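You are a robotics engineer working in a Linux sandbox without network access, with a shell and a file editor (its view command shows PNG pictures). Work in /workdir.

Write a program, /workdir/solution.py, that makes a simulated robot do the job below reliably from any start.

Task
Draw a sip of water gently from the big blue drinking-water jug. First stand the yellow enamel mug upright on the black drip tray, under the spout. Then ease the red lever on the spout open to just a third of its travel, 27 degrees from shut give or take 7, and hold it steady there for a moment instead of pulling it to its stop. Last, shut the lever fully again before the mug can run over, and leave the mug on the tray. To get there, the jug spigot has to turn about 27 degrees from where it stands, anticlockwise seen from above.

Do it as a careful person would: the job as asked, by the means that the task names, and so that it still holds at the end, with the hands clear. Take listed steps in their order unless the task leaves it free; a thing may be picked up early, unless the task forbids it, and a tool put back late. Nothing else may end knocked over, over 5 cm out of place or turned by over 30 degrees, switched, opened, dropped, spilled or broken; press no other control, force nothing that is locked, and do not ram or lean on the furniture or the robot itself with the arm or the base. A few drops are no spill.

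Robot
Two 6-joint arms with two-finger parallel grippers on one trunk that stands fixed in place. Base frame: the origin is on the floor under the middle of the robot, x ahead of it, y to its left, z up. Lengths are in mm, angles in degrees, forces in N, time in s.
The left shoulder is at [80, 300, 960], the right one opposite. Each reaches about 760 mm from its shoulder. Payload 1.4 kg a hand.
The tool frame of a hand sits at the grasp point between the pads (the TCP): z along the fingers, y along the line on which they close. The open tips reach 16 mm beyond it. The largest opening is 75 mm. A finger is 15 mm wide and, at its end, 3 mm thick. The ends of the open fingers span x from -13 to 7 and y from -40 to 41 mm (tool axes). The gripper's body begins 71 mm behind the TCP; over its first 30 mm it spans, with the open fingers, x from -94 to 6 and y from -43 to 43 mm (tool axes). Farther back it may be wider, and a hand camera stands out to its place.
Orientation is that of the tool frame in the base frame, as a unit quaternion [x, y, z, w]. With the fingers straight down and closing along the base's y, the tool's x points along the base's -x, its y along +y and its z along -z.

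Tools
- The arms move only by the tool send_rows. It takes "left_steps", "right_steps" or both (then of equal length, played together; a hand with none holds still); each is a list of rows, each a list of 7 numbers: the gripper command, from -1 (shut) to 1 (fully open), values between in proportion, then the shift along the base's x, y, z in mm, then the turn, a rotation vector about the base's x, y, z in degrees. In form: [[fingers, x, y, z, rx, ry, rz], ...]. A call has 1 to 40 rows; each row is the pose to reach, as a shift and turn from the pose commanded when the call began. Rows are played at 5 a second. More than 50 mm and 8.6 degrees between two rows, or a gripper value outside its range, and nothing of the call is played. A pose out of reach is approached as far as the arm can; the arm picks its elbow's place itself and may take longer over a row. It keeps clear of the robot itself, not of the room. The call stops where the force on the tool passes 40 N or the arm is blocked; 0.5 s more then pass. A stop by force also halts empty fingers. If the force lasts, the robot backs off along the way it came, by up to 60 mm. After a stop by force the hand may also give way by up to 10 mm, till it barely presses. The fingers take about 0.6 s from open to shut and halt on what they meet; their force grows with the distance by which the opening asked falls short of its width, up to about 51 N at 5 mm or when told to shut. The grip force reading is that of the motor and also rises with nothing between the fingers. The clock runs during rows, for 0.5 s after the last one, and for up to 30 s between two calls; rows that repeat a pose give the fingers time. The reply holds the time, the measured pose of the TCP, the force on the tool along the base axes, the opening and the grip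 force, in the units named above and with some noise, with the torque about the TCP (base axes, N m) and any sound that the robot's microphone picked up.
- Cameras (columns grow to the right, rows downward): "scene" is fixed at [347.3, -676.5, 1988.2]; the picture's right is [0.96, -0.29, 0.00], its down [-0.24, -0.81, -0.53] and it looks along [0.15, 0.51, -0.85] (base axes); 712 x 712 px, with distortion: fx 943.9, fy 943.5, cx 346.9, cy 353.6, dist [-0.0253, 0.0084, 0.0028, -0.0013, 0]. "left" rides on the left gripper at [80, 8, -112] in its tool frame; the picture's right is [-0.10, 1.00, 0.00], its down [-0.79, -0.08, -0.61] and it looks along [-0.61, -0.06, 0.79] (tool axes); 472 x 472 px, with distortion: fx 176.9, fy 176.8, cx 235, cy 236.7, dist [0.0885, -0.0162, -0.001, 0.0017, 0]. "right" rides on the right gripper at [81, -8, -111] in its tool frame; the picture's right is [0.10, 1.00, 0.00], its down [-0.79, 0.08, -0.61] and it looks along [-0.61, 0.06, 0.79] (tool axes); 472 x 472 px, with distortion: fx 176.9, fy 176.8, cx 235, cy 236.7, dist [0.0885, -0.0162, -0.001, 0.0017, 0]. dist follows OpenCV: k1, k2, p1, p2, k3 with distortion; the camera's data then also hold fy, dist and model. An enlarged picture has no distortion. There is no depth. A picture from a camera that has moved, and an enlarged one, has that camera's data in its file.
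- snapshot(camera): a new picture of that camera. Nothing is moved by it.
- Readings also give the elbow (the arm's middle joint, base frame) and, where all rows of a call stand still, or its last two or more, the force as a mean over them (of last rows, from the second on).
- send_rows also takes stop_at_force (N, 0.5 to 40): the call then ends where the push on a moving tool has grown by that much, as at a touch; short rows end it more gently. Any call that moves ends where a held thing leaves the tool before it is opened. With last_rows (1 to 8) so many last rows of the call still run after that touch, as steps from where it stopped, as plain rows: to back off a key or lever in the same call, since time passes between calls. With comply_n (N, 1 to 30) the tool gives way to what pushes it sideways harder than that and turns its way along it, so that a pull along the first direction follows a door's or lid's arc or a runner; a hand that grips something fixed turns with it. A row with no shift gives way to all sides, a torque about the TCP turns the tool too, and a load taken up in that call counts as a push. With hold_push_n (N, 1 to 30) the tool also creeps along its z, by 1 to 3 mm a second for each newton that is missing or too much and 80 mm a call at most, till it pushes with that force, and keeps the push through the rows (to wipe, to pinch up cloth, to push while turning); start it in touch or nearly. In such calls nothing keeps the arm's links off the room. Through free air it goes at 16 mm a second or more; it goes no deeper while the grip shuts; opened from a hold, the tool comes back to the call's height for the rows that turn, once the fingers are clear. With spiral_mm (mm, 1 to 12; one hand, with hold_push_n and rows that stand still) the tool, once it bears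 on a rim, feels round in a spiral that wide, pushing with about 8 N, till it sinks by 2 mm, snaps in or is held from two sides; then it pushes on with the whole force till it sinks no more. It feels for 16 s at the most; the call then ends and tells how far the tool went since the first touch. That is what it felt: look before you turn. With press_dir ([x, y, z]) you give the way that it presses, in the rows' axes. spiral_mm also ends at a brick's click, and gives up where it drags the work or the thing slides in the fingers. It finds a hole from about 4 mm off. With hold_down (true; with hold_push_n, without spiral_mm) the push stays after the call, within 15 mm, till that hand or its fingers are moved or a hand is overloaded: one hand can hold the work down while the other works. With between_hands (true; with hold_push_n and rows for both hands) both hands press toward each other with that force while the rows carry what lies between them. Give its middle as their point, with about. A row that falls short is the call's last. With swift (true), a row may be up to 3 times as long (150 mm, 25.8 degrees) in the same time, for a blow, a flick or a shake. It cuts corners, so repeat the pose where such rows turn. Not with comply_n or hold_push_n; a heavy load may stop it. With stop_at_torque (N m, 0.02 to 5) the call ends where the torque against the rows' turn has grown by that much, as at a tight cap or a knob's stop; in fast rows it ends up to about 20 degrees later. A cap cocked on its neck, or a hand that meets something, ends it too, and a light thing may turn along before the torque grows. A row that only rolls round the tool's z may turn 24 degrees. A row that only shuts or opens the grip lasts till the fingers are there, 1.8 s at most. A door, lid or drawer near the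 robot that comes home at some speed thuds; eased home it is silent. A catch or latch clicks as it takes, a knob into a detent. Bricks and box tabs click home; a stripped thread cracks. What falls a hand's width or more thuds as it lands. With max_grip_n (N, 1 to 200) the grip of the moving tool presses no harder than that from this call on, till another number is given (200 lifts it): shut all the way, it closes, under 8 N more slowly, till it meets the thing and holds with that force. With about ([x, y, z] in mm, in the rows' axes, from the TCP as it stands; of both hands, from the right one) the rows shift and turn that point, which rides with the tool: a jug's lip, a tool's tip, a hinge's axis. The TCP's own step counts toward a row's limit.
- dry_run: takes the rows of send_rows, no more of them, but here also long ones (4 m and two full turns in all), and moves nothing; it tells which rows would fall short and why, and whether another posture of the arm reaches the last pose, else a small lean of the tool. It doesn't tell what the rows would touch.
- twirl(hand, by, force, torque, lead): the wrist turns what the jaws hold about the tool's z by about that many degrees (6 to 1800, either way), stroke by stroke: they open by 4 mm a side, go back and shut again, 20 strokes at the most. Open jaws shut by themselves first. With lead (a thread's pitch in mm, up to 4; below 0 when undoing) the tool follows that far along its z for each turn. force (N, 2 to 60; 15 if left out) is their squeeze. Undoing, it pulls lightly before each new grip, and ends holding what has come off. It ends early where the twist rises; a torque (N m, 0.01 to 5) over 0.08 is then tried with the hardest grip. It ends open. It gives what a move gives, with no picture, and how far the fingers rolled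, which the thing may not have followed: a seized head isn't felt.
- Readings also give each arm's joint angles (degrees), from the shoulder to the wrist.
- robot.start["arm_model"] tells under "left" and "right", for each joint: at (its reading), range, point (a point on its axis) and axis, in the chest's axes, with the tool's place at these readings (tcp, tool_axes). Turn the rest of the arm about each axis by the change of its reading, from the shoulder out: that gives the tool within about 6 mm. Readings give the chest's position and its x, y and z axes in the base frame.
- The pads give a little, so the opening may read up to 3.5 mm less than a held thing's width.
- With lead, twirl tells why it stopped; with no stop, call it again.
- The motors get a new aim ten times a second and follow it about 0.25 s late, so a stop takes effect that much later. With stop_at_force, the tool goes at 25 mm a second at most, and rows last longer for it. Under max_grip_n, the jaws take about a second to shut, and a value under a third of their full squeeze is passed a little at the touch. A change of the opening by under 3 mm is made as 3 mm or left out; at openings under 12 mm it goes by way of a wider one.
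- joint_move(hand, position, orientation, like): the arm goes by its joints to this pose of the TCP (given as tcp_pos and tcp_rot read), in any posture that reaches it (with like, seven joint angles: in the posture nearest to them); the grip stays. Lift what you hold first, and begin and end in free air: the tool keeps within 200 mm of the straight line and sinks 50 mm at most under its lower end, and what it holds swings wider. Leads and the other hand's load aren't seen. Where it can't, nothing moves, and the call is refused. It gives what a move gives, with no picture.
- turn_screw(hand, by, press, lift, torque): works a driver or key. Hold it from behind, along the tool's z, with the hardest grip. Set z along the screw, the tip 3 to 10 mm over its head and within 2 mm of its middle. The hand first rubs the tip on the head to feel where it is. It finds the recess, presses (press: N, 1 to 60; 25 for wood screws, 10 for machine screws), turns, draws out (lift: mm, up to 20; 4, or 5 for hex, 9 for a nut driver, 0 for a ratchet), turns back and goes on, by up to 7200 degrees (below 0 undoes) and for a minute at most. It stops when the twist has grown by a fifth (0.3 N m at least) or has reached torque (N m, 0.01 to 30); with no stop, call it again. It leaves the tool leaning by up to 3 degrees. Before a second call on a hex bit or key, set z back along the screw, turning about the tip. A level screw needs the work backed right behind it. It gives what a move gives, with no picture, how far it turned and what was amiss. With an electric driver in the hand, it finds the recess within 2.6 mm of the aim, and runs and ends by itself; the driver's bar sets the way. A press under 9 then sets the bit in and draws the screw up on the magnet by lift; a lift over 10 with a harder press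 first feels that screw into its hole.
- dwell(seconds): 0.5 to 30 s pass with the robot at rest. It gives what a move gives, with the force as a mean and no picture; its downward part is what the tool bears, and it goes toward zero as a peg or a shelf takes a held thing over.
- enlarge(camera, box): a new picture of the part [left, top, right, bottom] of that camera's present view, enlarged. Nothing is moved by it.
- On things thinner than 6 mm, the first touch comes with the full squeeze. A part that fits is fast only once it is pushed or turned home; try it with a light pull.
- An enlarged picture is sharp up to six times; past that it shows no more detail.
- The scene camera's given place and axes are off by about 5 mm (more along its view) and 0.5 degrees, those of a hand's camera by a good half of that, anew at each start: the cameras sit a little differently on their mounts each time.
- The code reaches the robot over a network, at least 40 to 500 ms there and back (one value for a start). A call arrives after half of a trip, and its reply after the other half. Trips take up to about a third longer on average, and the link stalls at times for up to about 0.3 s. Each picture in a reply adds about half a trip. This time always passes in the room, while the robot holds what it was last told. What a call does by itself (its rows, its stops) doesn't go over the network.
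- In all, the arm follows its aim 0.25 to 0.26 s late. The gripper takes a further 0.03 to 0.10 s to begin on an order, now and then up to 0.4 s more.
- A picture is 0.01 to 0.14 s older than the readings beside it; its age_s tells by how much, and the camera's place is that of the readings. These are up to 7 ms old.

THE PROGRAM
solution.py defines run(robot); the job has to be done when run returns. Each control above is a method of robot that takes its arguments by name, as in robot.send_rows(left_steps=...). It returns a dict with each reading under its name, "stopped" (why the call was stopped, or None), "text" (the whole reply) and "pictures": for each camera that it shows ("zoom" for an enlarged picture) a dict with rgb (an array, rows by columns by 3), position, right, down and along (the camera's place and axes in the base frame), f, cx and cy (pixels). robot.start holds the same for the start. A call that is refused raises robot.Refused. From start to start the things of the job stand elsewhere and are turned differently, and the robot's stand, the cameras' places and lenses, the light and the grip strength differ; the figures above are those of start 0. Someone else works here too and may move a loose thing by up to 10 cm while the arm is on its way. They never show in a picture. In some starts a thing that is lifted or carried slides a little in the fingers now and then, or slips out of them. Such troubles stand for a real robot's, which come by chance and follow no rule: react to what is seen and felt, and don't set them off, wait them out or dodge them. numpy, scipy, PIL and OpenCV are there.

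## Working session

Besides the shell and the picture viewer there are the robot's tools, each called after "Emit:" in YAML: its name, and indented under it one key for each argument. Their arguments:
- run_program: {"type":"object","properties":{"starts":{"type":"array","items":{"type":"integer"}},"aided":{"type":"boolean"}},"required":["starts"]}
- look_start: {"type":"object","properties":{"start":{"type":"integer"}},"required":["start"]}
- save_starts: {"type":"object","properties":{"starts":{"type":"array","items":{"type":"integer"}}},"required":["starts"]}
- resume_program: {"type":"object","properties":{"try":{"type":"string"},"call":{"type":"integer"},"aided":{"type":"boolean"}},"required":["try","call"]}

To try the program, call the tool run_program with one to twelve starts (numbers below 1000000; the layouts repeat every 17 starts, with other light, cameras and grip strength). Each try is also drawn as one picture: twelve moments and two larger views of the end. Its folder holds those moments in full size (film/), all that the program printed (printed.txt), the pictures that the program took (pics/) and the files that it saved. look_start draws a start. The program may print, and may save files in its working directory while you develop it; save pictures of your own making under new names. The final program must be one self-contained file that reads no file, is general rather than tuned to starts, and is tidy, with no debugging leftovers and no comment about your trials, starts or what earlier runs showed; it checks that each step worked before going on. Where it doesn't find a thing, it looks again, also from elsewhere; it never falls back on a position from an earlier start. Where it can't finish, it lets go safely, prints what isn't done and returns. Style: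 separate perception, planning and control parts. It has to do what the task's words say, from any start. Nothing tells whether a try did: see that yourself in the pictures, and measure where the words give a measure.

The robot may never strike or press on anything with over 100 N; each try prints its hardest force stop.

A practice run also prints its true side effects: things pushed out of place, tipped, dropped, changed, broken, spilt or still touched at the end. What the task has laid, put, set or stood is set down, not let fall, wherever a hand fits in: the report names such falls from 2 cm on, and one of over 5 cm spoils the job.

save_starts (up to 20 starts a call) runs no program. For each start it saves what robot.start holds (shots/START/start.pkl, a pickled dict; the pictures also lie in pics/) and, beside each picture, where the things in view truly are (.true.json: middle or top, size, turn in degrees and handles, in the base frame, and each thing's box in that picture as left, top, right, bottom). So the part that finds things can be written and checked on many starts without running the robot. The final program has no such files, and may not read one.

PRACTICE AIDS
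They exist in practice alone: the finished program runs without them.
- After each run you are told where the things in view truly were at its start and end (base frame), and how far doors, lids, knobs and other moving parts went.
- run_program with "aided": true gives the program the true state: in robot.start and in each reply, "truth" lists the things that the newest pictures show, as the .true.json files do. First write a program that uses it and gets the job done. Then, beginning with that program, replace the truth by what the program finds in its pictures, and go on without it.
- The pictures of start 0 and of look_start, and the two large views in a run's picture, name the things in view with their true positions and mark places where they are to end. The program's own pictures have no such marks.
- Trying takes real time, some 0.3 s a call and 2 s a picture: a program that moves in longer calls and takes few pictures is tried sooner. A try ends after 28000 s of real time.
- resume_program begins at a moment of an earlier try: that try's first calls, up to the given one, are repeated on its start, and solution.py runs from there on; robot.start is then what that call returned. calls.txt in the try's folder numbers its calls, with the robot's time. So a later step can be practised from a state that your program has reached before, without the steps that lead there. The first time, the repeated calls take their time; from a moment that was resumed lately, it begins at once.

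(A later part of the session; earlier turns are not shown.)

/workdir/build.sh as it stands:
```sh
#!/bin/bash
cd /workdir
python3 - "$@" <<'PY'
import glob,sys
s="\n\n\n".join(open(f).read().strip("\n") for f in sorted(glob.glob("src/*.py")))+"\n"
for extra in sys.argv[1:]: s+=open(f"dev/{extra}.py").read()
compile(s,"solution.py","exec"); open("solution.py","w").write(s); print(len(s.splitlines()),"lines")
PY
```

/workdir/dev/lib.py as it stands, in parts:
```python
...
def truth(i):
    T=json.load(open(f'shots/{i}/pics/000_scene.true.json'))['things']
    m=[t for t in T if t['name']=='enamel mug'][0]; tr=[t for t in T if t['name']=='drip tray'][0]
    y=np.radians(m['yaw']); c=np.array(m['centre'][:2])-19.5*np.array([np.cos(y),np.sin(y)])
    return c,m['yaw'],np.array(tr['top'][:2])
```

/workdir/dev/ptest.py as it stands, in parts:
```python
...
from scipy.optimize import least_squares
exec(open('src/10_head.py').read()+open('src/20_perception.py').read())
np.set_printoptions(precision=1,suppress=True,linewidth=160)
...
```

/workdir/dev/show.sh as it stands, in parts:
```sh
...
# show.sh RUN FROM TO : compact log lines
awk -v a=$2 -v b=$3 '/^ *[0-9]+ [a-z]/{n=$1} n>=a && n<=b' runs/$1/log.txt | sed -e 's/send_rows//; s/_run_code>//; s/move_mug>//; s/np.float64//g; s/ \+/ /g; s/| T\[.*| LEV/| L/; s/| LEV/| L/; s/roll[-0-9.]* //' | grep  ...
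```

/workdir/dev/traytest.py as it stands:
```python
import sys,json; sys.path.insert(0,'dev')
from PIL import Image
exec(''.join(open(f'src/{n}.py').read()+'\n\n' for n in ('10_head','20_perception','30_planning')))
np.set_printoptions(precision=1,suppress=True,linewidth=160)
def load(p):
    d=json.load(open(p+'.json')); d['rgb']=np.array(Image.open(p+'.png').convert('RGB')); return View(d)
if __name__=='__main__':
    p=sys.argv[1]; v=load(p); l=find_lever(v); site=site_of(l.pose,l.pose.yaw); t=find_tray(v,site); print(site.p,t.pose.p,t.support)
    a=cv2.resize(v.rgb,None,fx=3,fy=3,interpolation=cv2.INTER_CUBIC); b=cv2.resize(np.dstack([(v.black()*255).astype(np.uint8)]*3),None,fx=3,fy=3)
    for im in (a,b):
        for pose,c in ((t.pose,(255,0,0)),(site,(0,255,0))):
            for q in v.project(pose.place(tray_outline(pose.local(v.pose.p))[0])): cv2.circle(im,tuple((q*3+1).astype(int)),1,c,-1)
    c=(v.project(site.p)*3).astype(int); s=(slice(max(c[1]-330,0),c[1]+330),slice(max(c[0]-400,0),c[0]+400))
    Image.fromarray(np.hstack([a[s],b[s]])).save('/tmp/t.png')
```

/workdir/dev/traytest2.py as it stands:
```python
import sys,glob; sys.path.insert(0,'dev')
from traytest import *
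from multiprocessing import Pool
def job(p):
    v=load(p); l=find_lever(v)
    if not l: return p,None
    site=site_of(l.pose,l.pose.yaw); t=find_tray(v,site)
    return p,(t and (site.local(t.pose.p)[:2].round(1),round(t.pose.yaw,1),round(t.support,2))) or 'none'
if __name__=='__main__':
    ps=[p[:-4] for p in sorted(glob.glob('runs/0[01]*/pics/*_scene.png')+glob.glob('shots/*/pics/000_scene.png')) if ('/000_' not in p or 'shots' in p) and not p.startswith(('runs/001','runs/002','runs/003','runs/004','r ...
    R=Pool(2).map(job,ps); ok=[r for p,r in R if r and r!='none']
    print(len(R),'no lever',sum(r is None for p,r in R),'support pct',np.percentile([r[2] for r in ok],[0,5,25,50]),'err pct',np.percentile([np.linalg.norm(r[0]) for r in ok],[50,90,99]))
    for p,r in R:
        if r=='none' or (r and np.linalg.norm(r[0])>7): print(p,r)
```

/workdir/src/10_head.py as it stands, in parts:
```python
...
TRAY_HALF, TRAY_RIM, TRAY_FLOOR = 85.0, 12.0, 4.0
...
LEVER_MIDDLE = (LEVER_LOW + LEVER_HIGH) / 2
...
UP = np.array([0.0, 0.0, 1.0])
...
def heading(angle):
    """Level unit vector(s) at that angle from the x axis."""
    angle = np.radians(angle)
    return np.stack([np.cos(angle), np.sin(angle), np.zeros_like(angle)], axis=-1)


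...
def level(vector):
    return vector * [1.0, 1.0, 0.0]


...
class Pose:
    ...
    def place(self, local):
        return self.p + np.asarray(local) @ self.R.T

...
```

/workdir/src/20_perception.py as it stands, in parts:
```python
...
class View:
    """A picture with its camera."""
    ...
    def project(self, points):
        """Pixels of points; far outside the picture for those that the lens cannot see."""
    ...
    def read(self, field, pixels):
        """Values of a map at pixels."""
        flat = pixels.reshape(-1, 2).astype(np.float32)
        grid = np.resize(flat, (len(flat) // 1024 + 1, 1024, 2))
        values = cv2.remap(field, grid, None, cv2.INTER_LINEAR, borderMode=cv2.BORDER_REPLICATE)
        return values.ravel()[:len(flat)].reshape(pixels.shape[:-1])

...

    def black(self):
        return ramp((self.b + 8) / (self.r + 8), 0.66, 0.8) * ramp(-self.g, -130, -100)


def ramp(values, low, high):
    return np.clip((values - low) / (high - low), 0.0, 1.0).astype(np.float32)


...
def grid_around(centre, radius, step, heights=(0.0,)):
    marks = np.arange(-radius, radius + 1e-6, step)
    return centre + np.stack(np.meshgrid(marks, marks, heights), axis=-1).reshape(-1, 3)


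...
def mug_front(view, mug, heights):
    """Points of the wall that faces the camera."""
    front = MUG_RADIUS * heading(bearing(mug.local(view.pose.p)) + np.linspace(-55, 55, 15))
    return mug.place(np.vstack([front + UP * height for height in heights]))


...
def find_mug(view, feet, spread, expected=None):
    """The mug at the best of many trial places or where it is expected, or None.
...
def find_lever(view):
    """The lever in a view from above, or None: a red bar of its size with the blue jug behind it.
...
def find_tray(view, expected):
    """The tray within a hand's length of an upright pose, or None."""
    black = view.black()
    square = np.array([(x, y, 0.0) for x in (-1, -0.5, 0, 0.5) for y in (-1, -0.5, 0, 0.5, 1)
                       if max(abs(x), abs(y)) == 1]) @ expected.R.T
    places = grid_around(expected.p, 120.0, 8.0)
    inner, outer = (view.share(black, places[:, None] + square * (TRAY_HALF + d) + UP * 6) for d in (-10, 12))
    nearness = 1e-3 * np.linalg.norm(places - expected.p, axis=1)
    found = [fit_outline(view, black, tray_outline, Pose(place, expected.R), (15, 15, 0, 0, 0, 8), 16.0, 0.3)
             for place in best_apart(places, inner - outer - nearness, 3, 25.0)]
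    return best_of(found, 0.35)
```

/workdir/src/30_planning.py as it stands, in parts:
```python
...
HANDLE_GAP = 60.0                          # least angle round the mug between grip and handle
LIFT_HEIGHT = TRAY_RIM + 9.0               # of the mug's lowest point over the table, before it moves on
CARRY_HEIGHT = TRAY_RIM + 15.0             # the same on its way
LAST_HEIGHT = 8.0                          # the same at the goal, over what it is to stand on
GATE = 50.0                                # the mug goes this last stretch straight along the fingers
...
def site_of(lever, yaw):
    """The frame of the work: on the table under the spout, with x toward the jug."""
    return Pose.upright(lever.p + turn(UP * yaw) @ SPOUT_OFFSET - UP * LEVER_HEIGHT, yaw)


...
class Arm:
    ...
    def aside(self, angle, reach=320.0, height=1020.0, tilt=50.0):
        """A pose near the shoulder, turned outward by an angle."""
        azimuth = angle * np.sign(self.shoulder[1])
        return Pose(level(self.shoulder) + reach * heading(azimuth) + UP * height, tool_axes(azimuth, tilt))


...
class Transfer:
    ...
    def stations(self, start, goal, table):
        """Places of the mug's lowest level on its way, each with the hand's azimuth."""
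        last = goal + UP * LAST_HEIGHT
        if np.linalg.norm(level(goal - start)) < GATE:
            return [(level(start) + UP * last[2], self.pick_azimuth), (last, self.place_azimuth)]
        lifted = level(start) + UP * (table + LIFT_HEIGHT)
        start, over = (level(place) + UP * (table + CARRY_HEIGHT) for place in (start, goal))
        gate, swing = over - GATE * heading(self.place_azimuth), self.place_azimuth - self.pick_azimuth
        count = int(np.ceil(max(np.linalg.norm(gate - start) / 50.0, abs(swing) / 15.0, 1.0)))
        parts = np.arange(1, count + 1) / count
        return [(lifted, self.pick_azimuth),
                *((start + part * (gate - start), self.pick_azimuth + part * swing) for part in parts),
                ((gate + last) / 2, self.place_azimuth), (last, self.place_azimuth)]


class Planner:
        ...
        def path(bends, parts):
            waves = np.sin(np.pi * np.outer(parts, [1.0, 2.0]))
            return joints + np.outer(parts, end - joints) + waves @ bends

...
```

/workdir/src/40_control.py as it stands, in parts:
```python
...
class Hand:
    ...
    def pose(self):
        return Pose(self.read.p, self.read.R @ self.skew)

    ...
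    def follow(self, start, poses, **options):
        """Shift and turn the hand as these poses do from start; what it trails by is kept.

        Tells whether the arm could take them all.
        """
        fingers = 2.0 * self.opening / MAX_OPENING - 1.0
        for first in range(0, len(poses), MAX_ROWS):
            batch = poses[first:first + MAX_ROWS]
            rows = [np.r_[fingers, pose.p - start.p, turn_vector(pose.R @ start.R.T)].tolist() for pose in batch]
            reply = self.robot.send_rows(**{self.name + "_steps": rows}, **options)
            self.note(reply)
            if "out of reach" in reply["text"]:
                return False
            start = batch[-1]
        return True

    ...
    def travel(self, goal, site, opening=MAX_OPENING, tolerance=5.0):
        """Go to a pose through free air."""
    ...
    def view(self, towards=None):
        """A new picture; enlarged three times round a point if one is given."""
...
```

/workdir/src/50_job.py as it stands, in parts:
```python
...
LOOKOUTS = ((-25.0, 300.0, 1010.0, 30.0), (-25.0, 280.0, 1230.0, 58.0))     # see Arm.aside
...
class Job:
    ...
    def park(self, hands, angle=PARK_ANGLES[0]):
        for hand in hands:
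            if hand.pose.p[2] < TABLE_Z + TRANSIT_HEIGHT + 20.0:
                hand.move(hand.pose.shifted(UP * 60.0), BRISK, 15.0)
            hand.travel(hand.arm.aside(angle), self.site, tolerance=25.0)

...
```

View /tmp/t.png

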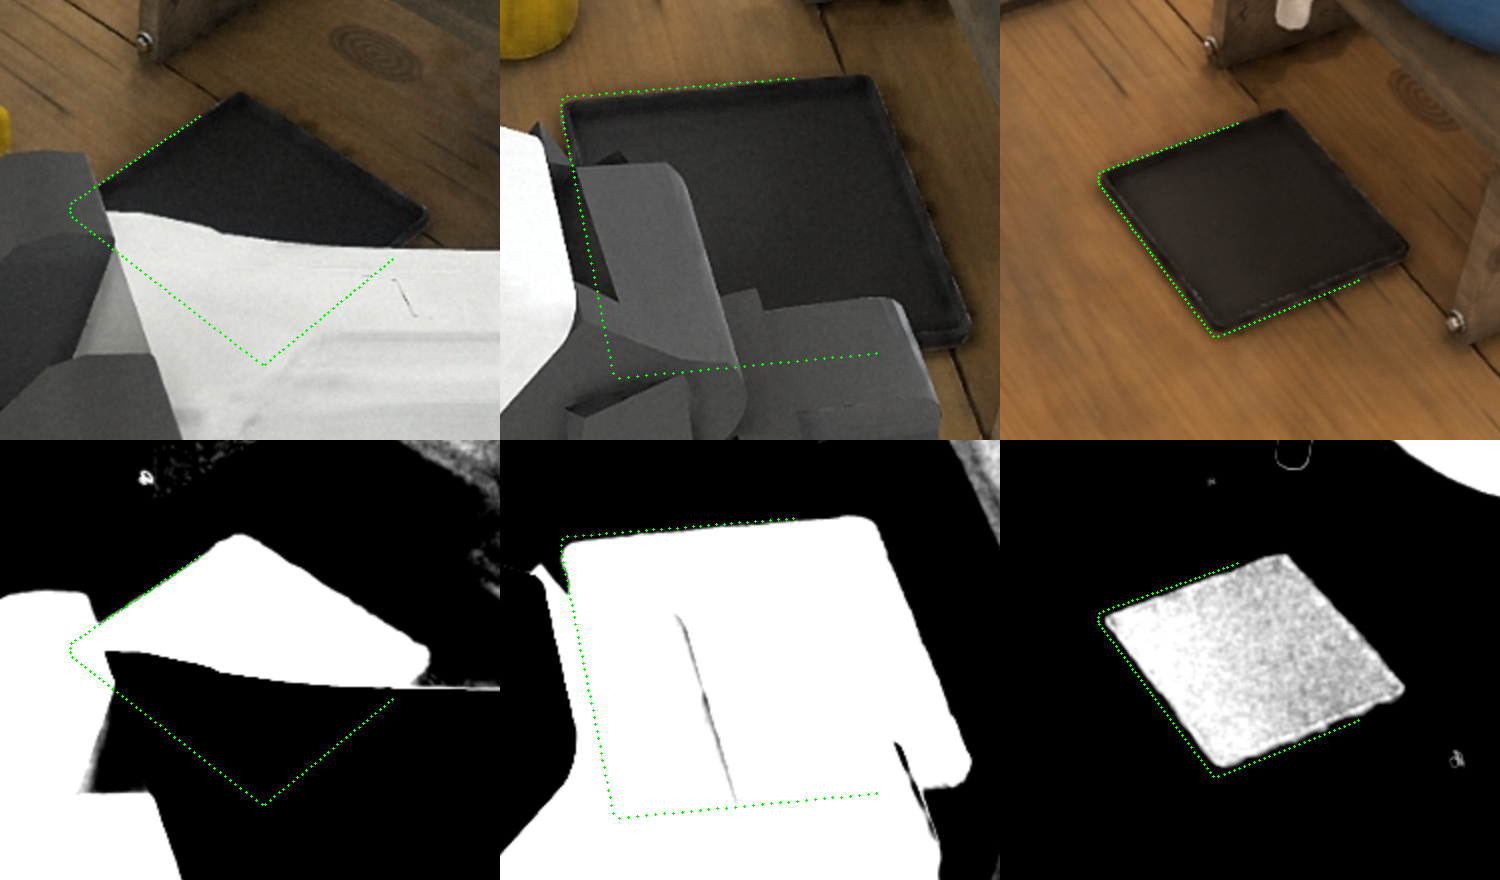

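```bash
cd /workdir; cat > dev/colours.py <<'E'
import sys,glob,re; sys.path.insert(0,'dev')
from traytest import *
seen={}
for p in sorted(glob.glob('runs/0[01]*/pics/00[5-9]_scene.png')+glob.glob('shots/*/pics/000_scene.png')):
    n=int(re.search(r'(?:start|shots/)(\d+)',p)[1])
    if n in seen: continue
    v=load(p[:-4]); l=find_lever(v)
    if not l: continue
    site=site_of(l.pose,l.pose.yaw)
    def col(P): 
        q=v.project(P); return np.array([np.median(v.read(c,q)) for c in (v.r,v.g,v.b)])
    tray=col(site.place(grid_around(np.array([-30,0,4.]),40,10))); 
    ring=site.place([(x,y,0) for x in (-110,-60,-20) for y in (-110,-60,0,60,110) if x==-110 or abs(y)==110]); tab=col(ring)
    lev=col(l.pose.place([(x,0,6.) for x in range(-40,-5,5)]))
    jug=col(l.pose.place([(x,y,z) for x in (85,110) for y in (-40,0,40) for z in (-20,20)]))
    m=find_mug(v,grid_around(site.p+UP*2,450.,10.),(15,15,0,0,0,0)); mug=col(mug_front(v,m.pose,(8,20,32,44))) if m else np.full(3,np.nan)
    seen[n]=(tray,tab,lev,jug,mug)
def show(name,f):
    a=sorted((round(float(f(*s)),2),n) for n,s in seen.items() if np.isfinite(f(*s))); print(name,a[:5],'...',a[len(a)//2],'...',a[-4:])
print(len(seen))
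br=lambda c:(c[2]+8)/(c[0]+8)
show('tray b/r (>.66-.8)',lambda t,T,l,j,m:br(t)); show('table b/r',lambda t,T,l,j,m:br(T)); show('ratio',lambda t,T,l,j,m:br(t)/br(T))
show('tray g (<100-130)',lambda t,T,l,j,m:t[1]); show('table r / tray r',lambda t,T,l,j,m:T[0]/t[0])
show('lever red (>.3-.45)',lambda t,T,l,j,m:(l[0]-max(l[1:]))/(l[0]+15)); show('lever b/g (>.6-.75)',lambda t,T,l,j,m:(l[2]+12)/(l[1]+12))
show('table red',lambda t,l,L,j,m:(l[0]-max(l[1:]))/(l[0]+15)); show('table b/g',lambda t,l,L,j,m:(l[2]+12)/(l[1]+12))
show('jug blue (>.15-.35)',lambda t,T,l,j,m:(j[2]-j[0])/(j[2]+15))
show('mug str (>.38-.56)',lambda t,T,l,j,m:(m[1]-m[2])/(m[1]+m[2]+12)); show('mug g/r (>.58-.68)',lambda t,T,l,j,m:m[1]/(m[0]+1)); show('table str',lambda t,m,l,j,M:(m[1]-m[2])/(m[1]+m[2]+12))
E
OMP_NUM_THREADS=1 python3 dev/colours.py
```

```text
60
tray b/r (>.66-.8) [(0.8, 33), (0.84, 7), (0.87, 34), (0.88, 28), (0.9, 4)] ... (0.98, 26) ... [(1.05, 53), (1.07, 35), (1.08, 40), (1.09, 45)]
table b/r [(0.44, 33), (0.47, 7), (0.47, 28), (0.48, 1), (0.49, 36)] ... (0.53, 52) ... [(0.61, 34), (0.63, 50), (0.83, 11), (0.98, 9)]
ratio [(1.01, 9), (1.17, 11), (1.41, 34), (1.6, 14), (1.61, 49)] ... (1.83, 44) ... [(1.94, 56), (1.94, 103), (1.95, 52), (1.97, 1)]
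tray g (<100-130) [(32.49, 35), (36.49, 10), (36.68, 21), (36.8, 41), (37.28, 20)] ... (51.81, 30) ... [(81.1, 13), (81.94, 27), (95.74, 23), (224.74, 9)]
table r / tray r [(0.64, 9), (1.53, 15), (1.97, 23), (2.05, 11), (2.11, 13)] ... (2.74, 16) ... [(3.12, 33), (3.17, 10), (3.17, 44), (3.22, 29)]
lever red (>.3-.45) [(0.46, 45), (0.46, 50), (0.47, 11), (0.47, 14), (0.47, 35)] ... (0.54, 16) ... [(0.58, 20), (0.58, 21), (0.59, 22), (0.59, 56)]
lever b/g (>.6-.75) [(0.89, 33), (0.91, 7), (0.91, 28), (0.91, 34), (0.92, 4)] ... (0.95, 16) ... [(0.99, 55), (1.0, 50), (1.01, 45), (1.04, 35)]
table red [(-0.01, 9), (-0.01, 11), (0.14, 49), (0.15, 3), (0.15, 45)] ... (0.2, 23) ... [(0.24, 7), (0.24, 28), (0.25, 36), (0.28, 33)]
table b/g [(0.63, 7), (0.63, 33), (0.64, 1), (0.64, 26), (0.64, 28)] ... (0.68, 42) ... [(0.76, 35), (0.8, 50), (0.82, 11), (0.97, 9)]
jug blue (>.15-.35) [(0.4, 5), (0.41, 38), (0.42, 4), (0.42, 39), (0.42, 42)] ... (0.5, 23) ... [(0.54, 44), (0.54, 53), (0.54, 55), (0.57, 35)]
mug str (>.38-.56) [(0.55, 5), (0.55, 40), (0.56, 21), (0.56, 39), (0.57, 56)] ... (0.62, 43) ... [(0.67, 29), (0.67, 34), (0.68, 31), (0.69, 33)]
mug g/r (>.58-.68) [(0.71, 33), (0.73, 7), (0.73, 34), (0.74, 28), (0.74, 49)] ... (0.78, 102) ... [(0.83, 17), (0.83, 45), (0.83, 53), (0.84, 40)]
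table str [(0.01, 9), (0.1, 11), (0.12, 50), (0.15, 34), (0.15, 35)] ... (0.2, 39) ... [(0.23, 28), (0.23, 31), (0.24, 7), (0.24, 33)]
```

```bash
cd /workdir; python3 - <<'E'
def sub(f,a,b):
    s=open(f).read(); assert s.count(a)==1,(f,a,s.count(a)); open(f,'w').write(s.replace(a,b))
V='src/20_perception.py'
sub(V,'''    def black(self):
        return ramp((self.b + 8) / (self.r + 8), 0.66, 0.8) * ramp(-self.g, -130, -100)
''','''    def blackness(self):
        """Higher where it is darker and less warm; its steps do not depend on light or colour cast."""
        return np.log(np.clip(self.b, 0.4 * self.r, self.r) + 8) - 1.5 * np.log(self.r + 8)
''')
sub(V,"black = view.black()","black = view.blackness() + 4.0")
E
grep -n -A12 "^def find_tray" src/20_perception.py; sed -i 's/v.black()/np.clip((v.blackness()+3.6)\/2,0,1)/g' dev/traytest.py
export OMP_NUM_THREADS=1; python3 dev/traytest2.py
```

```text
345:def find_tray(view, expected):
346-    """The tray within a hand's length of an upright pose, or None."""
347-    black = view.blackness() + 4.0
348-    square = np.array([(x, y, 0.0) for x in (-1, -0.5, 0, 0.5) for y in (-1, -0.5, 0, 0.5, 1)
349-                       if max(abs(x), abs(y)) == 1]) @ expected.R.T
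350-    places = grid_around(expected.p, 120.0, 8.0)
351-    inner, outer = (view.share(black, places[:, None] + square * (TRAY_HALF + d) + UP * 6) for d in (-10, 12))
352-    nearness = 1e-3 * np.linalg.norm(places - expected.p, axis=1)
353-    found = [fit_outline(view, black, tray_outline, Pose(place, expected.R), (15, 15, 0, 0, 0, 8), 16.0, 0.3)
354-             for place in best_apart(places, inner - outer - nearness, 3, 25.0)]
355-    return best_of(found, 0.35)
356-
357-
299 no lever 19 support pct [0.4 0.6 0.7 0.9] err pct [ 2.2  4.2 22. ]
runs/007_start9/pics/006_scene none
runs/007_start9/pics/090_scene none
runs/010_start33/pics/111_scene (array([9.7, 0.7]), -1.8, 0.81)
runs/010_start33/pics/134_scene (array([9.8, 0.7]), -1.8, 0.85)
runs/013_start103/pics/078_scene (array([ 11.6, -19.1]), -1.5, 0.76)
runs/013_start103/pics/091_scene (array([ 10.7, -19.3]), -1.4, 0.75)
runs/013_start103/pics/104_scene (array([ 11.6, -19.2]), -1.4, 0.76)
runs/014_start103/pics/065_scene (array([-2.6, -6.9]), 0.2, 0.8)
runs/014_start103/pics/078_scene (array([-3.4, -7.2]), 0.4, 0.8)
runs/014_start103/pics/092_scene (array([-2.6, -7. ]), 0.3, 0.8)
runs/015_start103/pics/050_scene (array([ 11.6, -18.3]), -1.2, 0.88)
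runs/016_start103/pics/053_scene (array([ 11.5, -18.8]), -0.9, 0.7)
runs/017_start103/pics/073_scene (array([-2.6, -6.8]), 0.3, 0.79)
runs/017_start103/pics/087_scene (array([-3.5, -7.1]), 0.2, 0.79)
runs/017_start103/pics/100_scene (array([-2.9, -6.8]), 0.4, 0.79)
shots/11/pics/000_scene (array([ 9.7, -0.9]), -0.3, 0.68)
shots/15/pics/000_scene (array([-11. ,  -2.5]), 0.2, 0.48)
```

```bash
cd /workdir; python3 - <<'E'
def sub(f,a,b):
    s=open(f).read(); assert s.count(a)==1,(f,a,s.count(a)); open(f,'w').write(s.replace(a,b))
V='src/20_perception.py'
sub(V,"return np.log(np.clip(self.b, 0.4 * self.r, self.r) + 8)","return 4.0 + np.log(np.clip(self.b, 0.4 * self.r, self.r) + 8)")
sub(V,"black = view.blackness() + 4.0","black = view.blackness()")
P='src/30_planning.py'
sub(P,'''        lifted = level(start) + UP * (table + LIFT_HEIGHT)
        start, over = (level(place) + UP * (table + CARRY_HEIGHT) for place in (start, goal))
        gate, swing = over - GATE * heading(self.place_azimuth), self.place_azimuth - self.pick_azimuth
        count = int(np.ceil(max(np.linalg.norm(gate - start) / 50.0, abs(swing) / 15.0, 1.0)))
        parts = np.arange(1, count + 1) / count
        return [(lifted, self.pick_azimuth),
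                *((start + part * (gate - start), self.pick_azimuth + part * swing) for part in parts),
                ((gate + last) / 2, self.place_azimuth), (last, self.place_azimuth)]
''','''        shift = level(goal - start) - GATE * heading(self.place_azimuth)
        swing = self.place_azimuth - self.pick_azimuth
        count = int(np.ceil(max(np.linalg.norm(shift) / 50.0, abs(swing) / 15.0, 1.0)))
        way = [(level(start) + part * shift + UP * (table + (LIFT_HEIGHT if step < 2 else CARRY_HEIGHT)),
                self.pick_azimuth + part * swing) for step, part in enumerate(np.linspace(0, 1, count + 1))]
        return way + [((way[-1][0] + last) / 2, self.place_azimuth), (last, self.place_azimuth)]
''')
sub(P,'''LIFT_HEIGHT = TRAY_RIM + 9.0               # of the mug's lowest point over the table, before it moves on
CARRY_HEIGHT = TRAY_RIM + 15.0             # the same on its way
''','''CARRY_HEIGHT = TRAY_RIM + 15.0             # of the mug's lowest point, over the table
LIFT_HEIGHT = TRAY_RIM + 9.0               # the same at the outset, where a soft arm goes on rising
''')
E
cat > dev/t_blind.py <<'E'

# ---- dev test: the scene camera shows nothing until the mug has been placed once ----
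_old_scene = Job.scene
def _scene(self):
    pic = dict(self.robot.snapshot(camera="scene")["pictures"]["scene"])
    if not self.placings: pic["rgb"] = np.zeros_like(pic["rgb"])
    return View(pic)
Job.scene = _scene
E
cat > dev/t_reshut.py <<'E'

# ---- dev test: the first shutting stops 9 degrees short, unnoticed ----
_old_turn = Job.turn_lever
def _turn(self, hand, lever, sip):
    _old_turn(self, hand, lever, sip)
    if sip:
        self.swing(hand, lever.p, lever.yaw + 9.0, 1.5, 3)
Job.turn_lever = _turn
E
./build.sh logwrap t_blind t_reshut
```

```text
1289 lines
```

Emit:
run_program:
  starts: [46,47,51,55]
  aided: true

```text
start 46: the program ran to its end; ended at 397 s after 200 calls; force stops 0; side effects: spilled 673 ml or g; something was spilt; picture: runs/018_start46/film.png
truly, at the start (base frame, mm): enamel mug middle [439.0, 167.0, 840.0], turned 126.0 degrees; drip tray top [625.0, -10.0, 804.0], turned -90.0 degrees; jug spigot middle [612.0, -10.0, 1048.0], turned to 0.0 degrees (shut 0.0, open 80.0); burger bun middle [479.0, 355.0, 835.0]; bread board middle [530.0, 410.0, 807.0], turned -90.0 degrees; burger bun middle [480.0, 470.0, 835.0]; corn cob middle [600.0, 355.0, 838.0], turned -90.0 degrees; corn cob middle [600.0, 470.0, 838.0], turned -90.0 degrees; drip tray middle [625.0, -10.0, 806.0], turned -90.0 degrees; egg middle [800.0, 450.0, 821.0], turned -90.0 degrees
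truly, at the end (base frame, mm): enamel mug middle [657.0, 61.0, 851.0], turned 117.0 degrees; drip tray top [625.0, -10.0, 804.0], turned -90.0 degrees; jug spigot middle [633.0, 46.0, 1048.0], turned to 38.0 degrees (shut 0.0, open 80.0); burger bun middle [480.0, 470.0, 835.0]; burger bun middle [479.0, 355.0, 835.0]; bread board middle [530.0, 410.0, 807.0], turned -90.0 degrees; corn cob middle [600.0, 470.0, 838.0], turned -90.0 degrees; corn cob middle [600.0, 355.0, 838.0], turned -90.0 degrees; cream jug middle [530.0, 766.0, 870.0], turned -90.0 degrees
truly, parts that move: jug spigot turns from 0 (shut) to 80 (open) degrees: 0 at the start, 0 to 52 on the way, 38 at the end; water jug flip cap turns from 0 (shut) to 120 (open) degrees: -0 at the start, -0 to -0 on the way, -0 at the end
Setback: the hand's camera does not show the lever
Setback: the hand's camera does not show the lever
Setback: the hand's camera does not show the lever
Setback: the hand's camera does not show the lever
Setback: the hand's camera does not show the lever
Setback: the hand's camera does not show the lever
Setback: the hand's camera does not show the lever
Setback: the hand's camera does not show the lever
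Setback: the hand's camera does not show the lever
Setback: the hand's camera does not show the lever
Setback: the hand's camera does not show the lever
Setback: the hand's camera does not show the lever
Not done: the mug does not stand under the spout; the lever has not been held at a third of its travel.

start 47: the program ran to its end; ended at 391 s after 178 calls; force stops 0; side effects: none; picture: runs/018_start47/film.png
truly, at the start (base frame, mm): enamel mug middle [608.0, 151.0, 840.0], turned 1.0 degrees; drip tray top [675.0, -60.0, 804.0], turned -90.0 degrees; jug spigot middle [662.0, -60.0, 1048.0], turned to 0.0 degrees (shut 0.0, open 80.0); burger bun middle [529.0, 305.0, 835.0]; burger bun middle [530.0, 420.0, 835.0]; bread board middle [580.0, 360.0, 807.0], turned -90.0 degrees; corn cob middle [650.0, 305.0, 838.0], turned -90.0 degrees; corn cob middle [650.0, 420.0, 838.0], turned -90.0 degrees; drip tray middle [675.0, -60.0, 806.0], turned -90.0 degrees
truly, at the end (base frame, mm): enamel mug middle [536.0, 156.0, 840.0], turned -1.0 degrees; drip tray top [675.0, -60.0, 804.0], turned -90.0 degrees; jug spigot middle [681.0, 3.0, 1048.0], turned to -0.0 degrees (shut 0.0, open 80.0); burger bun middle [530.0, 420.0, 835.0]; burger bun middle [529.0, 305.0, 835.0]; bread board middle [580.0, 360.0, 807.0], turned -90.0 degrees; corn cob middle [650.0, 420.0, 838.0], turned -90.0 degrees; cream jug middle [580.0, 716.0, 870.0], turned -90.0 degrees; corn cob middle [650.0, 305.0, 838.0], turned -90.0 degrees
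truly, parts that move: jug spigot turns from 0 (shut) to 80 (open) degrees: 0 at the start, 0 to 0 on the way, -0 at the end
Setback: the hand's camera does not show the lever
Setback: the right hand does not get to its place
Setback: the hand's camera does not show the lever
Setback: the hand's camera does not show the mug
Setback: the hand's camera does not show the mug
Setback: the hand's camera does not show the mug
Setback: the hand's camera does not show the mug
Setback: the hand's camera does not show the mug
Setback: the hand's camera does not show the mug
Setback: the hand's camera does not show the mug
Setback: the hand's camera does not show the mug
Setback: the hand's camera does not show the mug
Not done: the mug does not stand under the spout; the lever has not been held at a third of its travel.

start 51: the program ran to its end; ended at 153 s after 80 calls; force stops 0; side effects: none; picture: runs/018_start51/film.png
truly, at the start (base frame, mm): enamel mug middle [586.0, 124.0, 840.0], turned -74.0 degrees; drip tray top [725.0, -60.0, 804.0], turned -90.0 degrees; jug spigot middle [712.0, -60.0, 1048.0], turned to 0.0 degrees (shut 0.0, open 80.0); burger bun middle [579.0, 305.0, 835.0]; burger bun middle [580.0, 420.0, 835.0]; bread board middle [630.0, 360.0, 807.0], turned -90.0 degrees; corn cob middle [700.0, 305.0, 838.0], turned -90.0 degrees; corn cob middle [700.0, 420.0, 838.0], turned -90.0 degrees; drip tray middle [725.0, -60.0, 806.0], turned -90.0 degrees
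truly, at the end (base frame, mm): enamel mug middle [586.0, 124.0, 840.0], turned -74.0 degrees; drip tray top [725.0, -60.0, 804.0], turned -90.0 degrees; jug spigot middle [712.0, -60.0, 1048.0], turned to 0.0 degrees (shut 0.0, open 80.0); burger bun middle [580.0, 420.0, 835.0]; burger bun middle [579.0, 305.0, 835.0]; bread board middle [630.0, 360.0, 807.0], turned -90.0 degrees; corn cob middle [700.0, 420.0, 838.0], turned -90.0 degrees; cream jug middle [630.0, 716.0, 870.0], turned -90.0 degrees; corn cob middle [700.0, 305.0, 838.0], turned -90.0 degrees
truly, parts that move: jug spigot turns from 0 (shut) to 80 (open) degrees: 0 at the start, 0 to 0 on the way, 0 at the end
Setback: no hand can take the mug to the tray
Setback: no hand can take the mug to the tray
Setback: no hand can take the mug to the tray
Setback: no hand can take the mug to the tray
Setback: no hand can take the mug to the tray
Setback: no hand can take the mug to the tray
Setback: no hand can take the mug to the tray
Setback: no hand can take the mug to the tray
Setback: no hand can take the mug to the tray
Setback: no hand can take the mug to the tray
Setback: no hand can take the mug to the tray
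Setback: no hand can take the mug to the tray
Not done: the mug does not stand under the spout; the lever has not been held at a third of its travel.

start 55: the program ran to its end; ended at 451 s after 275 calls; force stops 0; side effects: none; picture: runs/018_start55/film.png
truly, at the start (base frame, mm): enamel mug middle [267.0, 80.0, 840.0], turned 156.0 degrees; drip tray top [475.0, -10.0, 804.0], turned -90.0 degrees; jug spigot middle [462.0, -10.0, 1048.0], turned to 0.0 degrees (shut 0.0, open 80.0); corn cob middle [450.0, 355.0, 838.0], turned -90.0 degrees; burger bun middle [329.0, 355.0, 835.0]; bread board middle [380.0, 410.0, 807.0], turned -90.0 degrees; corn cob middle [450.0, 470.0, 838.0], turned -90.0 degrees; burger bun middle [330.0, 470.0, 835.0]; egg middle [670.0, 370.0, 821.0], turned -90.0 degrees; egg middle [650.0, 450.0, 821.0], turned -90.0 degrees; drip tray middle [475.0, -10.0, 806.0], turned -90.0 degrees; enamel bowl middle [800.0, 370.0, 828.0], turned 121.0 degrees
truly, at the end (base frame, mm): enamel mug middle [470.0, 6.0, 844.0], turned 125.0 degrees; drip tray top [475.0, -10.0, 804.0], turned -90.0 degrees; jug spigot middle [462.0, -10.0, 1048.0], turned to -0.0 degrees (shut 0.0, open 80.0); burger bun middle [330.0, 470.0, 835.0]; corn cob middle [450.0, 470.0, 838.0], turned -90.0 degrees; burger bun middle [329.0, 355.0, 835.0]; bread board middle [380.0, 410.0, 807.0], turned -90.0 degrees; corn cob middle [450.0, 355.0, 838.0], turned -90.0 degrees; cream jug middle [380.0, 766.0, 870.0], turned -90.0 degrees; egg middle [650.0, 450.0, 821.0], turned -90.0 degrees; egg middle [670.0, 370.0, 821.0], turned -90.0 degrees; churn crank middle [670.0, 720.0, 1010.0], turned to 0.0 degrees (shut 0.0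, open 360.0); churn lid middle [666.0, 770.0, 974.0], turned to -0.0 degrees (shut 0.0, open 100.0)
truly, parts that move: jug spigot turns from 0 (shut) to 80 (open) degrees: 0 at the start, 0 to 28.2 on the way, -0 at the end; churn crank turns from 0 (shut) to 360 (open) degrees: 0 at the start, 0 to 0 on the way, 0 at the end; churn lid turns from 0 (shut) to 100 (open) degrees: -0 at the start, -0 to -0 on the way, -0 at the end; water jug flip cap turns from 0 (shut) to 120 (open) degrees: -0 at the start, -0 to -0 on the way, -0 at the end
Done: a sip is in the mug and the lever is shut.
```

```bash
cd /workdir; cut -c1-260 runs/018_start46/log.txt | sed -e 's/send_rows//; s/_run_code>//; s/ \+/ /g; s/| MUG.*| LEV/| L/' | sed -n 1,48p; echo; cut -c1-260 runs/018_start47/log.txt | sed -e 's/send_rows//; s/_run_code>//; s/ \+/ /g; s/| MUG.*| LEV/| L/' | sed -n 6,40p; echo; grep -E "find_|note" runs/018_start51/log.txt | head -12
```

```text
 1 survey>park>move t1.2 r n3 d[ 0. 0. 60.] p[ 395.5 -299.5 938.4] az0.1 tilt1.0 roll0.5 w75.0 F[-1.4 -0.6 -3.5] | L 0.0
 2 survey>park>travel t4.8 r n14 d[ -53.4 -184. 81.9] p[ 345.8 -482.3 1025.1] az-34.6 tilt50.4 roll0.3 w75.0 F[ 2.8 -0.5 1.3] | L 0.0
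 3 survey>park>move t6.1 l n3 d[ 0. 0. 60.] p[397.1 302.4 939.7] az-0.1 tilt0.7 roll0.5 w75.0 F[-0.2 -0.4 -2.5] | L 0.0
 4 survey>park>travel t9.7 l n14 d[-54.8 181. 80.9] p[ 344.6 481.2 1025.4] az34.8 tilt50.4 roll-0.2 w75.0 F[2.9 1.1 1.6] | L 0.0
 5 snapshot survey>_scene | L 0.0
 find_lever None 
 6 survey>park>travel t12.3 r n8 d[-130.7 -107.7 -4.6] p[ 215.9 -592.3 1021.7] az-64.9 tilt50.7 roll-0.1 w75.0 F[ 1.3 -2.1 2.6] | L 0.0
 7 survey>park>travel t14.7 l n8 d[-129.4 108.9 -5.3] p[ 217.6 592.8 1022.5] az64.7 tilt50.8 roll0.1 w75.0 F[1. 0.1 0.5] | L 0.0
 8 snapshot survey>_scene | L 0.0
 find_lever None 
 9 survey>travel t19.9 r n21 d[135.8 419. -11.9] p[ 349.1 -175.3 1009.3] az24.1 tilt30.0 roll-0.2 w75.0 F[-2.8 -1.9 -1.9] | L 0.0
 10 snapshot survey>view | L 0.0
 find_lever None 
 11 survey>travel t22.9 r n10 d[-15.4 -6.6 220.7] p[ 335.4 -177.3 1226.8] az25.4 tilt57.4 roll-0.2 w75.0 F[0.4 0. 0.7] | L 0.0
 12 survey>travel>move t23.9 r n1 d[-1.6 -4.4 3.2] p[ 333.3 -183. 1232.2] az24.7 tilt58.4 roll-0.2 w75.0 F[0.5 1.4 1.7] | L 0.0
 13 snapshot survey>view | L 0.0
 find_lever [ 685.8 23.4 1048. ] rv[ 0. 0. -1.4] s0.97 
 find_tray [652.9 11.4 800. ] rv[ 0. 0. -1.5] s0.64 
 find_mug [470.1 178.7 802. ] rv[0. 0. 0.] s0.65 
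 note_mug None foot[-209.5 149.9 0. ] h132.0(2.7) sureFalse
 choose_transfer right Transfer(cost=np.float64(3.414930012829274), side=-1, tilt=68.0, pick_azimuth=np.float64(45.0), place_azimuth=np.float64(30.0)) [0. 0. 0.] 
 14 face_mug>park>travel t27.5 l n8 d[ 124.9 -109.2 -2.2] p[ 336.1 483.5 1016.7] az36.2 tilt49.5 roll0.1 w75.0 F[-2.9 -0.4 -1.3] | L 0.0
 15 face_mug>meet_lever>travel t31.9 r n17 d[ 239.7 209.3 -184.3] p[ 573.8 12. 1062. ] az-3.3 tilt80.8 roll-0.3 w50.1 F[-2.7 -4.6 0.8] | L -0.0
 16 meet_lever>travel>move t32.7 r n1 d[ -1. 14.2 -14. ] p[ 576.3 13.2 1057.5] az-4.3 tilt81.3 roll-0.1 w50.6 F[ -7.9 -10.9 1.2] | L -0.0
 17 meet_lever>travel>move t33.5 r n1 d[-3.5 13. -9.5] p[ 576.4 14.1 1055.7] az-4.2 tilt81.2 roll-0.3 w50.6 F[-5.7 -9.7 3.4] | L -0.0
 18 enlarge meet_lever>calibrate_camera>view | L -0.0
 find_fingers [-1.2 -1.8 1. ] 
 19 enlarge meet_lever>see_lever>view | L -0.0
 find_lever_ahead None 
 20 enlarge meet_lever>see_lever>view | L -0.0
 find_lever_ahead None 
 21 survey>park>travel t40.5 r n26 d[-234.5 -497.4 -35.7] p[ 336.1 -445.3 992.5] az-28.7 tilt47.7 roll4.6 w74.5 F[ 2.8 -0.1 1.8] | L 52.0
 22 park>travel>move t41.7 r n3 d[ 6. -38.2 27.5] p[ 338.7 -480.2 1015.5] az-34.7 tilt49.4 roll0.6 w74.5 F[-3.2 2.4 -4.5] | L 52.0
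 23 snapshot survey>_scene | L 52.0
 find_lever None 
 find_tray None 
 find_mug None 
 24 survey>park>travel t44.4 r n7 d[-123.5 -109.7 4.4] p[ 217.9 -592.1 1019.8] az-64.9 tilt49.8 roll-0.6 w74.5 F[ 2. -0.4 -1.1] | L 52.0
 25 survey>park>travel t46.8 l n7 d[-120.6 106.4 3.4] p[ 220.4 589.2 1022.7] az63.7 tilt50.3 roll-0.0 w75.0 F[2. 1.9 2.1] | L 52.0
 26 snapshot survey>_scene | L 52.0
 find_lever None 
 find_tray None 
 find_mug None 
 choose_transfer right Transfer(cost=np.float64(3.414930012829274), side=-1, tilt=68.0, pick_azimuth=np.float64(45.0), place_azimuth=np.float64(30.0)) [0. 0. 0.] 
 27 face_mug>park>travel t50.3 l n7 d[ 121.3 -105.7 -2.8] p[ 336.2 483.3 1017.9] az36.3 tilt49.6 roll0.0 w75.0 F[-2.8 -1.1 -0.6] | L 52.0
 28 face_mug>meet_lever>travel t58.3 r n35 d[355.1 618.3 29.1] p[ 565.2 -31. 1057.2] az-13.3 tilt79.7 roll-7.5 w48.5 F[-7.5 -5.9 4. ] | L -0.0
 29 meet_lever>travel>move t59.7 r n4 d[ 7.6 57.2 -9.2] p[ 584.2 15.8 1050.5] az-4.5 tilt81.5 roll0.6 w48.3 F[-18.1 -17.2 3.7] | L -0.0
 30 meet_lever>travel>move t60.6 r n1 d[-11.4 10.4 -2.5] p[ 588.1 30.7 1049.8] az-0.4 tilt81.7 roll3.5 w48.5 F[ -5.5 -12.5 2. ] | L -0.0

 find_lever None 
 6 survey>park>travel t12.2 r n8 d[-130.4 -109.8 -4.4] p[ 216. -592.8 1021. ] az-65.0 tilt50.5 roll-0.1 w75.0 F[ 3.8 -2.5 3.3] | L 0.0
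 7 survey>park>travel t14.5 l n8 d[-129. 107.4 -4.5] p[ 214.6 591.3 1021.3] az64.9 tilt50.3 roll-0.0 w75.0 F[1.5 1.9 1.1] | L 0.0
 8 snapshot survey>_scene | L 0.0
 find_lever None 
 9 survey>travel t19.6 r n21 d[136. 419.5 -10.9] p[ 350.4 -172.4 1009.5] az24.6 tilt30.2 roll-0.1 w75.0 F[-1.9 -1.2 -2.9] | L 0.0
 10 snapshot survey>view | L 0.0
 find_lever None 
 11 survey>travel t22.6 r n10 d[-16.7 -9.2 220.4] p[ 334.8 -181.2 1228.5] az25.0 tilt57.5 roll-0.0 w75.0 F[-1.2 0.8 -3.2] | L 0.0
 12 snapshot survey>view | L 0.0
 find_lever [ 729. -53. 1048.] rv[0. 0. 3.] s1.00 
 find_tray [710.5 -83.6 800. ] rv[0. 0. 4.7] s0.81 
 find_mug [603. 117.9 802. ] rv[-1.2 -5.4 0. ] s0.89 
 note_mug None foot[-106.7 177.3 0. ] h0.0(2.2) sureFalse
 choose_transfer right Transfer(cost=np.float64(3.652716641426032), side=1, tilt=68.0, pick_azimuth=np.float64(40.0), place_azimuth=np.float64(30.0)) [ 0. -0.2 0. ] 
 13 face_mug>park>travel t26.1 l n8 d[ 127.6 -107.7 -1.1] p[ 340.8 482.2 1017.3] az35.4 tilt49.6 roll-0.1 w75.0 F[-2.2 0.4 -1.9] | L 0.0
 14 face_mug>meet_lever>travel t30.3 r n16 d[ 281.4 122.2 -181. ] p[ 614.7 -62.4 1057.4] az3.2 tilt80.5 roll0.2 w50.0 F[ 1. -0.3 2.4] | L 0.0
 15 meet_lever>travel>move t31.1 r n1 d[ 1.4 3.4 -9.4] p[ 615.3 -59. 1044.5] az2.9 tilt79.9 roll-0.1 w50.0 F[-3.7 -3.8 -0.4] | L 0.0
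 16 enlarge meet_lever>calibrate_camera>view | L 0.0
 find_fingers [ 4.5 -1.9 -2.1] 
 17 enlarge meet_lever>see_lever>view | L 0.0
 find_lever_ahead None 
 18 enlarge meet_lever>see_lever>view | L 0.0
 find_lever_ahead None 
 19 survey>park>travel t37.4 r n24 d[-273.3 -424.9 -24.3] p[ 346.4 -483.3 1017.4] az-34.8 tilt50.4 roll-0.1 w75.0 F[ 3.3 -0.8 1.6] | L 0.0
 20 snapshot survey>_scene | L 0.0
 find_lever None 
 find_tray None 
 find_mug None 
 21 survey>park>travel t40.2 r n8 d[-131.3 -107.1 2.8] p[ 212.8 -590.2 1019.2] az-64.9 tilt49.6 roll0.0 w75.0 F[ 1.6 0. -1.3] | L 0.0
 22 survey>park>travel t42.6 l n7 d[-125.6 107.9 2.3] p[ 218.6 590.6 1023.8] az64.4 tilt50.6 roll0.0 w75.0 F[2.8 0.3 1.8] | L 0.0
 23 snapshot survey>_scene | L 0.0
 find_lever None 
 find_tray None 
 find_mug None 

       find_lever None 
       find_lever None 
       find_lever None 
       find_lever [ 881.5  -14.3 1048. ] rv[0.  0.  4.9] s0.95 
       find_tray [792.5 -10.3 800. ] rv[  0.    0.  -11.4] s0.61 
       find_mug [668.9 231.1 802. ] rv[-0.7  6.7  0. ] s0.84 
       note_mug None foot[-180.7  262.8    0. ] h88.0(1.2) sureFalse
       find_lever None 
       find_tray None 
       find_mug None 
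       find_lever None 
       find_tray None 
```

View /workdir/runs/018_start46/film.png

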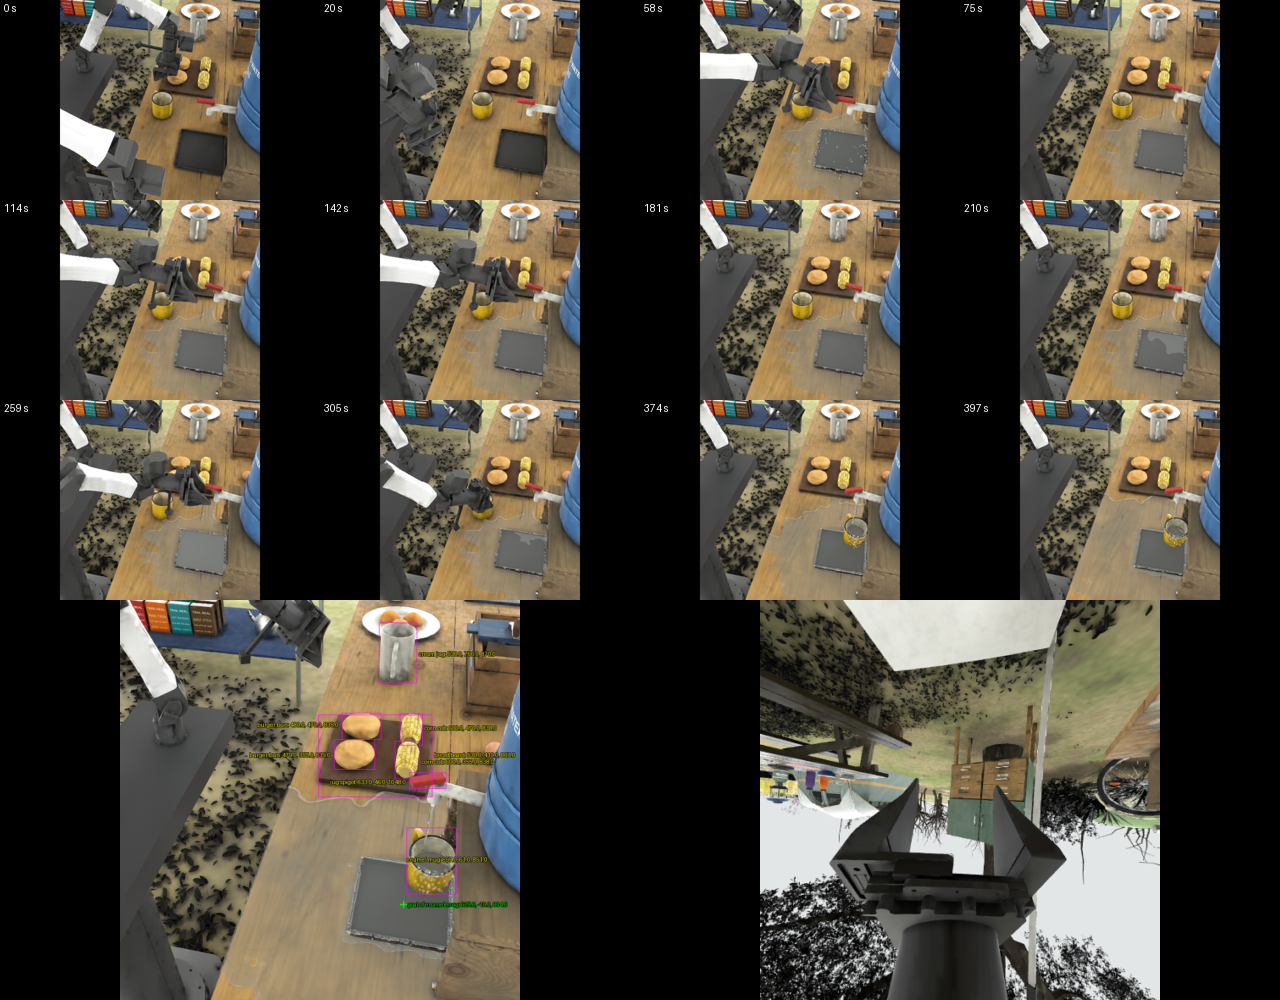

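```bash
cd /workdir
cat > dev/t_collect.py <<'E'

import pickle
def run(robot):
    job = Job(robot); out = []
    job.park(job.hands)
    for hand in job.hands:
        for lookout in LOOKOUTS[::-1]:
            hand.travel(hand.arm.aside(*lookout), None)
            wide = hand.view(); lever = find_lever(wide)
            zoom = lever and hand.view(lever.pose.place(LEVER_MIDDLE))
            out.append([hand.name, lookout] + [v and dict(rgb=v.rgb, position=v.pose.p, right=v.pose.R[:,0], down=v.pose.R[:,1], along=v.pose.R[:,2], f=v.focal[0], fy=v.focal[1], cx=v.centre[0], cy=v.centre[1], dist=v.dist) for v in (wide, zoom)])
        job.park([hand])
    t = robot.snapshot(camera="scene")["truth"]
    pickle.dump((out, t), open("look.pkl", "wb"))
E
./build.sh t_collect
python3 - <<'E'
import json,glob,sys,numpy as np
sys.path.insert(0,'dev')
from lib import truth
R=[]
for i in range(57):
    d=json.load(open(f'shots/{i}/pics/000_scene.json')); m,y,t=truth(i); c=np.array(d['position'])-[*t,1048]
    R.append((round(np.degrees(np.arctan2(c[1],c[0]))),round(np.degrees(np.arctan2(c[2],np.hypot(*c[:2])))),i))
print(sorted(R))
E
```

```text
1237 lines
[(-146, 45, 25), (-143, 35, 9), (-143, 35, 44), (-143, 41, 29), (-141, 45, 53), (-140, 40, 10), (-140, 41, 55), (-137, 49, 30), (-136, 36, 35), (-136, 42, 19), (-136, 42, 24), (-133, 42, 36), (-132, 48, 6), (-130, 38, 33), (-130, 43, 34), (-130, 44, 18), (-128, 32, 11), (-128, 33, 14), (-128, 41, 7), (-128, 42, 28), (-127, 41, 51), (-127, 52, 48), (-126, 52, 4), (-125, 43, 17), (-121, 52, 0), (-121, 52, 32), (-118, 50, 2), (-116, 27, 50), (-111, 53, 38), (-110, 38, 15), (-109, 34, 47), (-106, 38, 41), (-104, 37, 52), (-101, 51, 37), (-100, 33, 8), (-100, 46, 54), (-98, 40, 49), (-97, 47, 16), (-96, 33, 1), (-95, 33, 12), (-93, 43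, 46), (-91, 41, 27), (-84, 47, 26), (-80, 52, 42), (-77, 37, 31), (-68, 47, 43), (61, 38, 23), (62, 37, 13), (99, 44, 39), (103, 29, 45), (104, 33, 3), (106, 48, 5), (133, 45, 40), (133, 49, 20), (135, 42, 56), (137, 39, 22), (141, 41, 21)]
```

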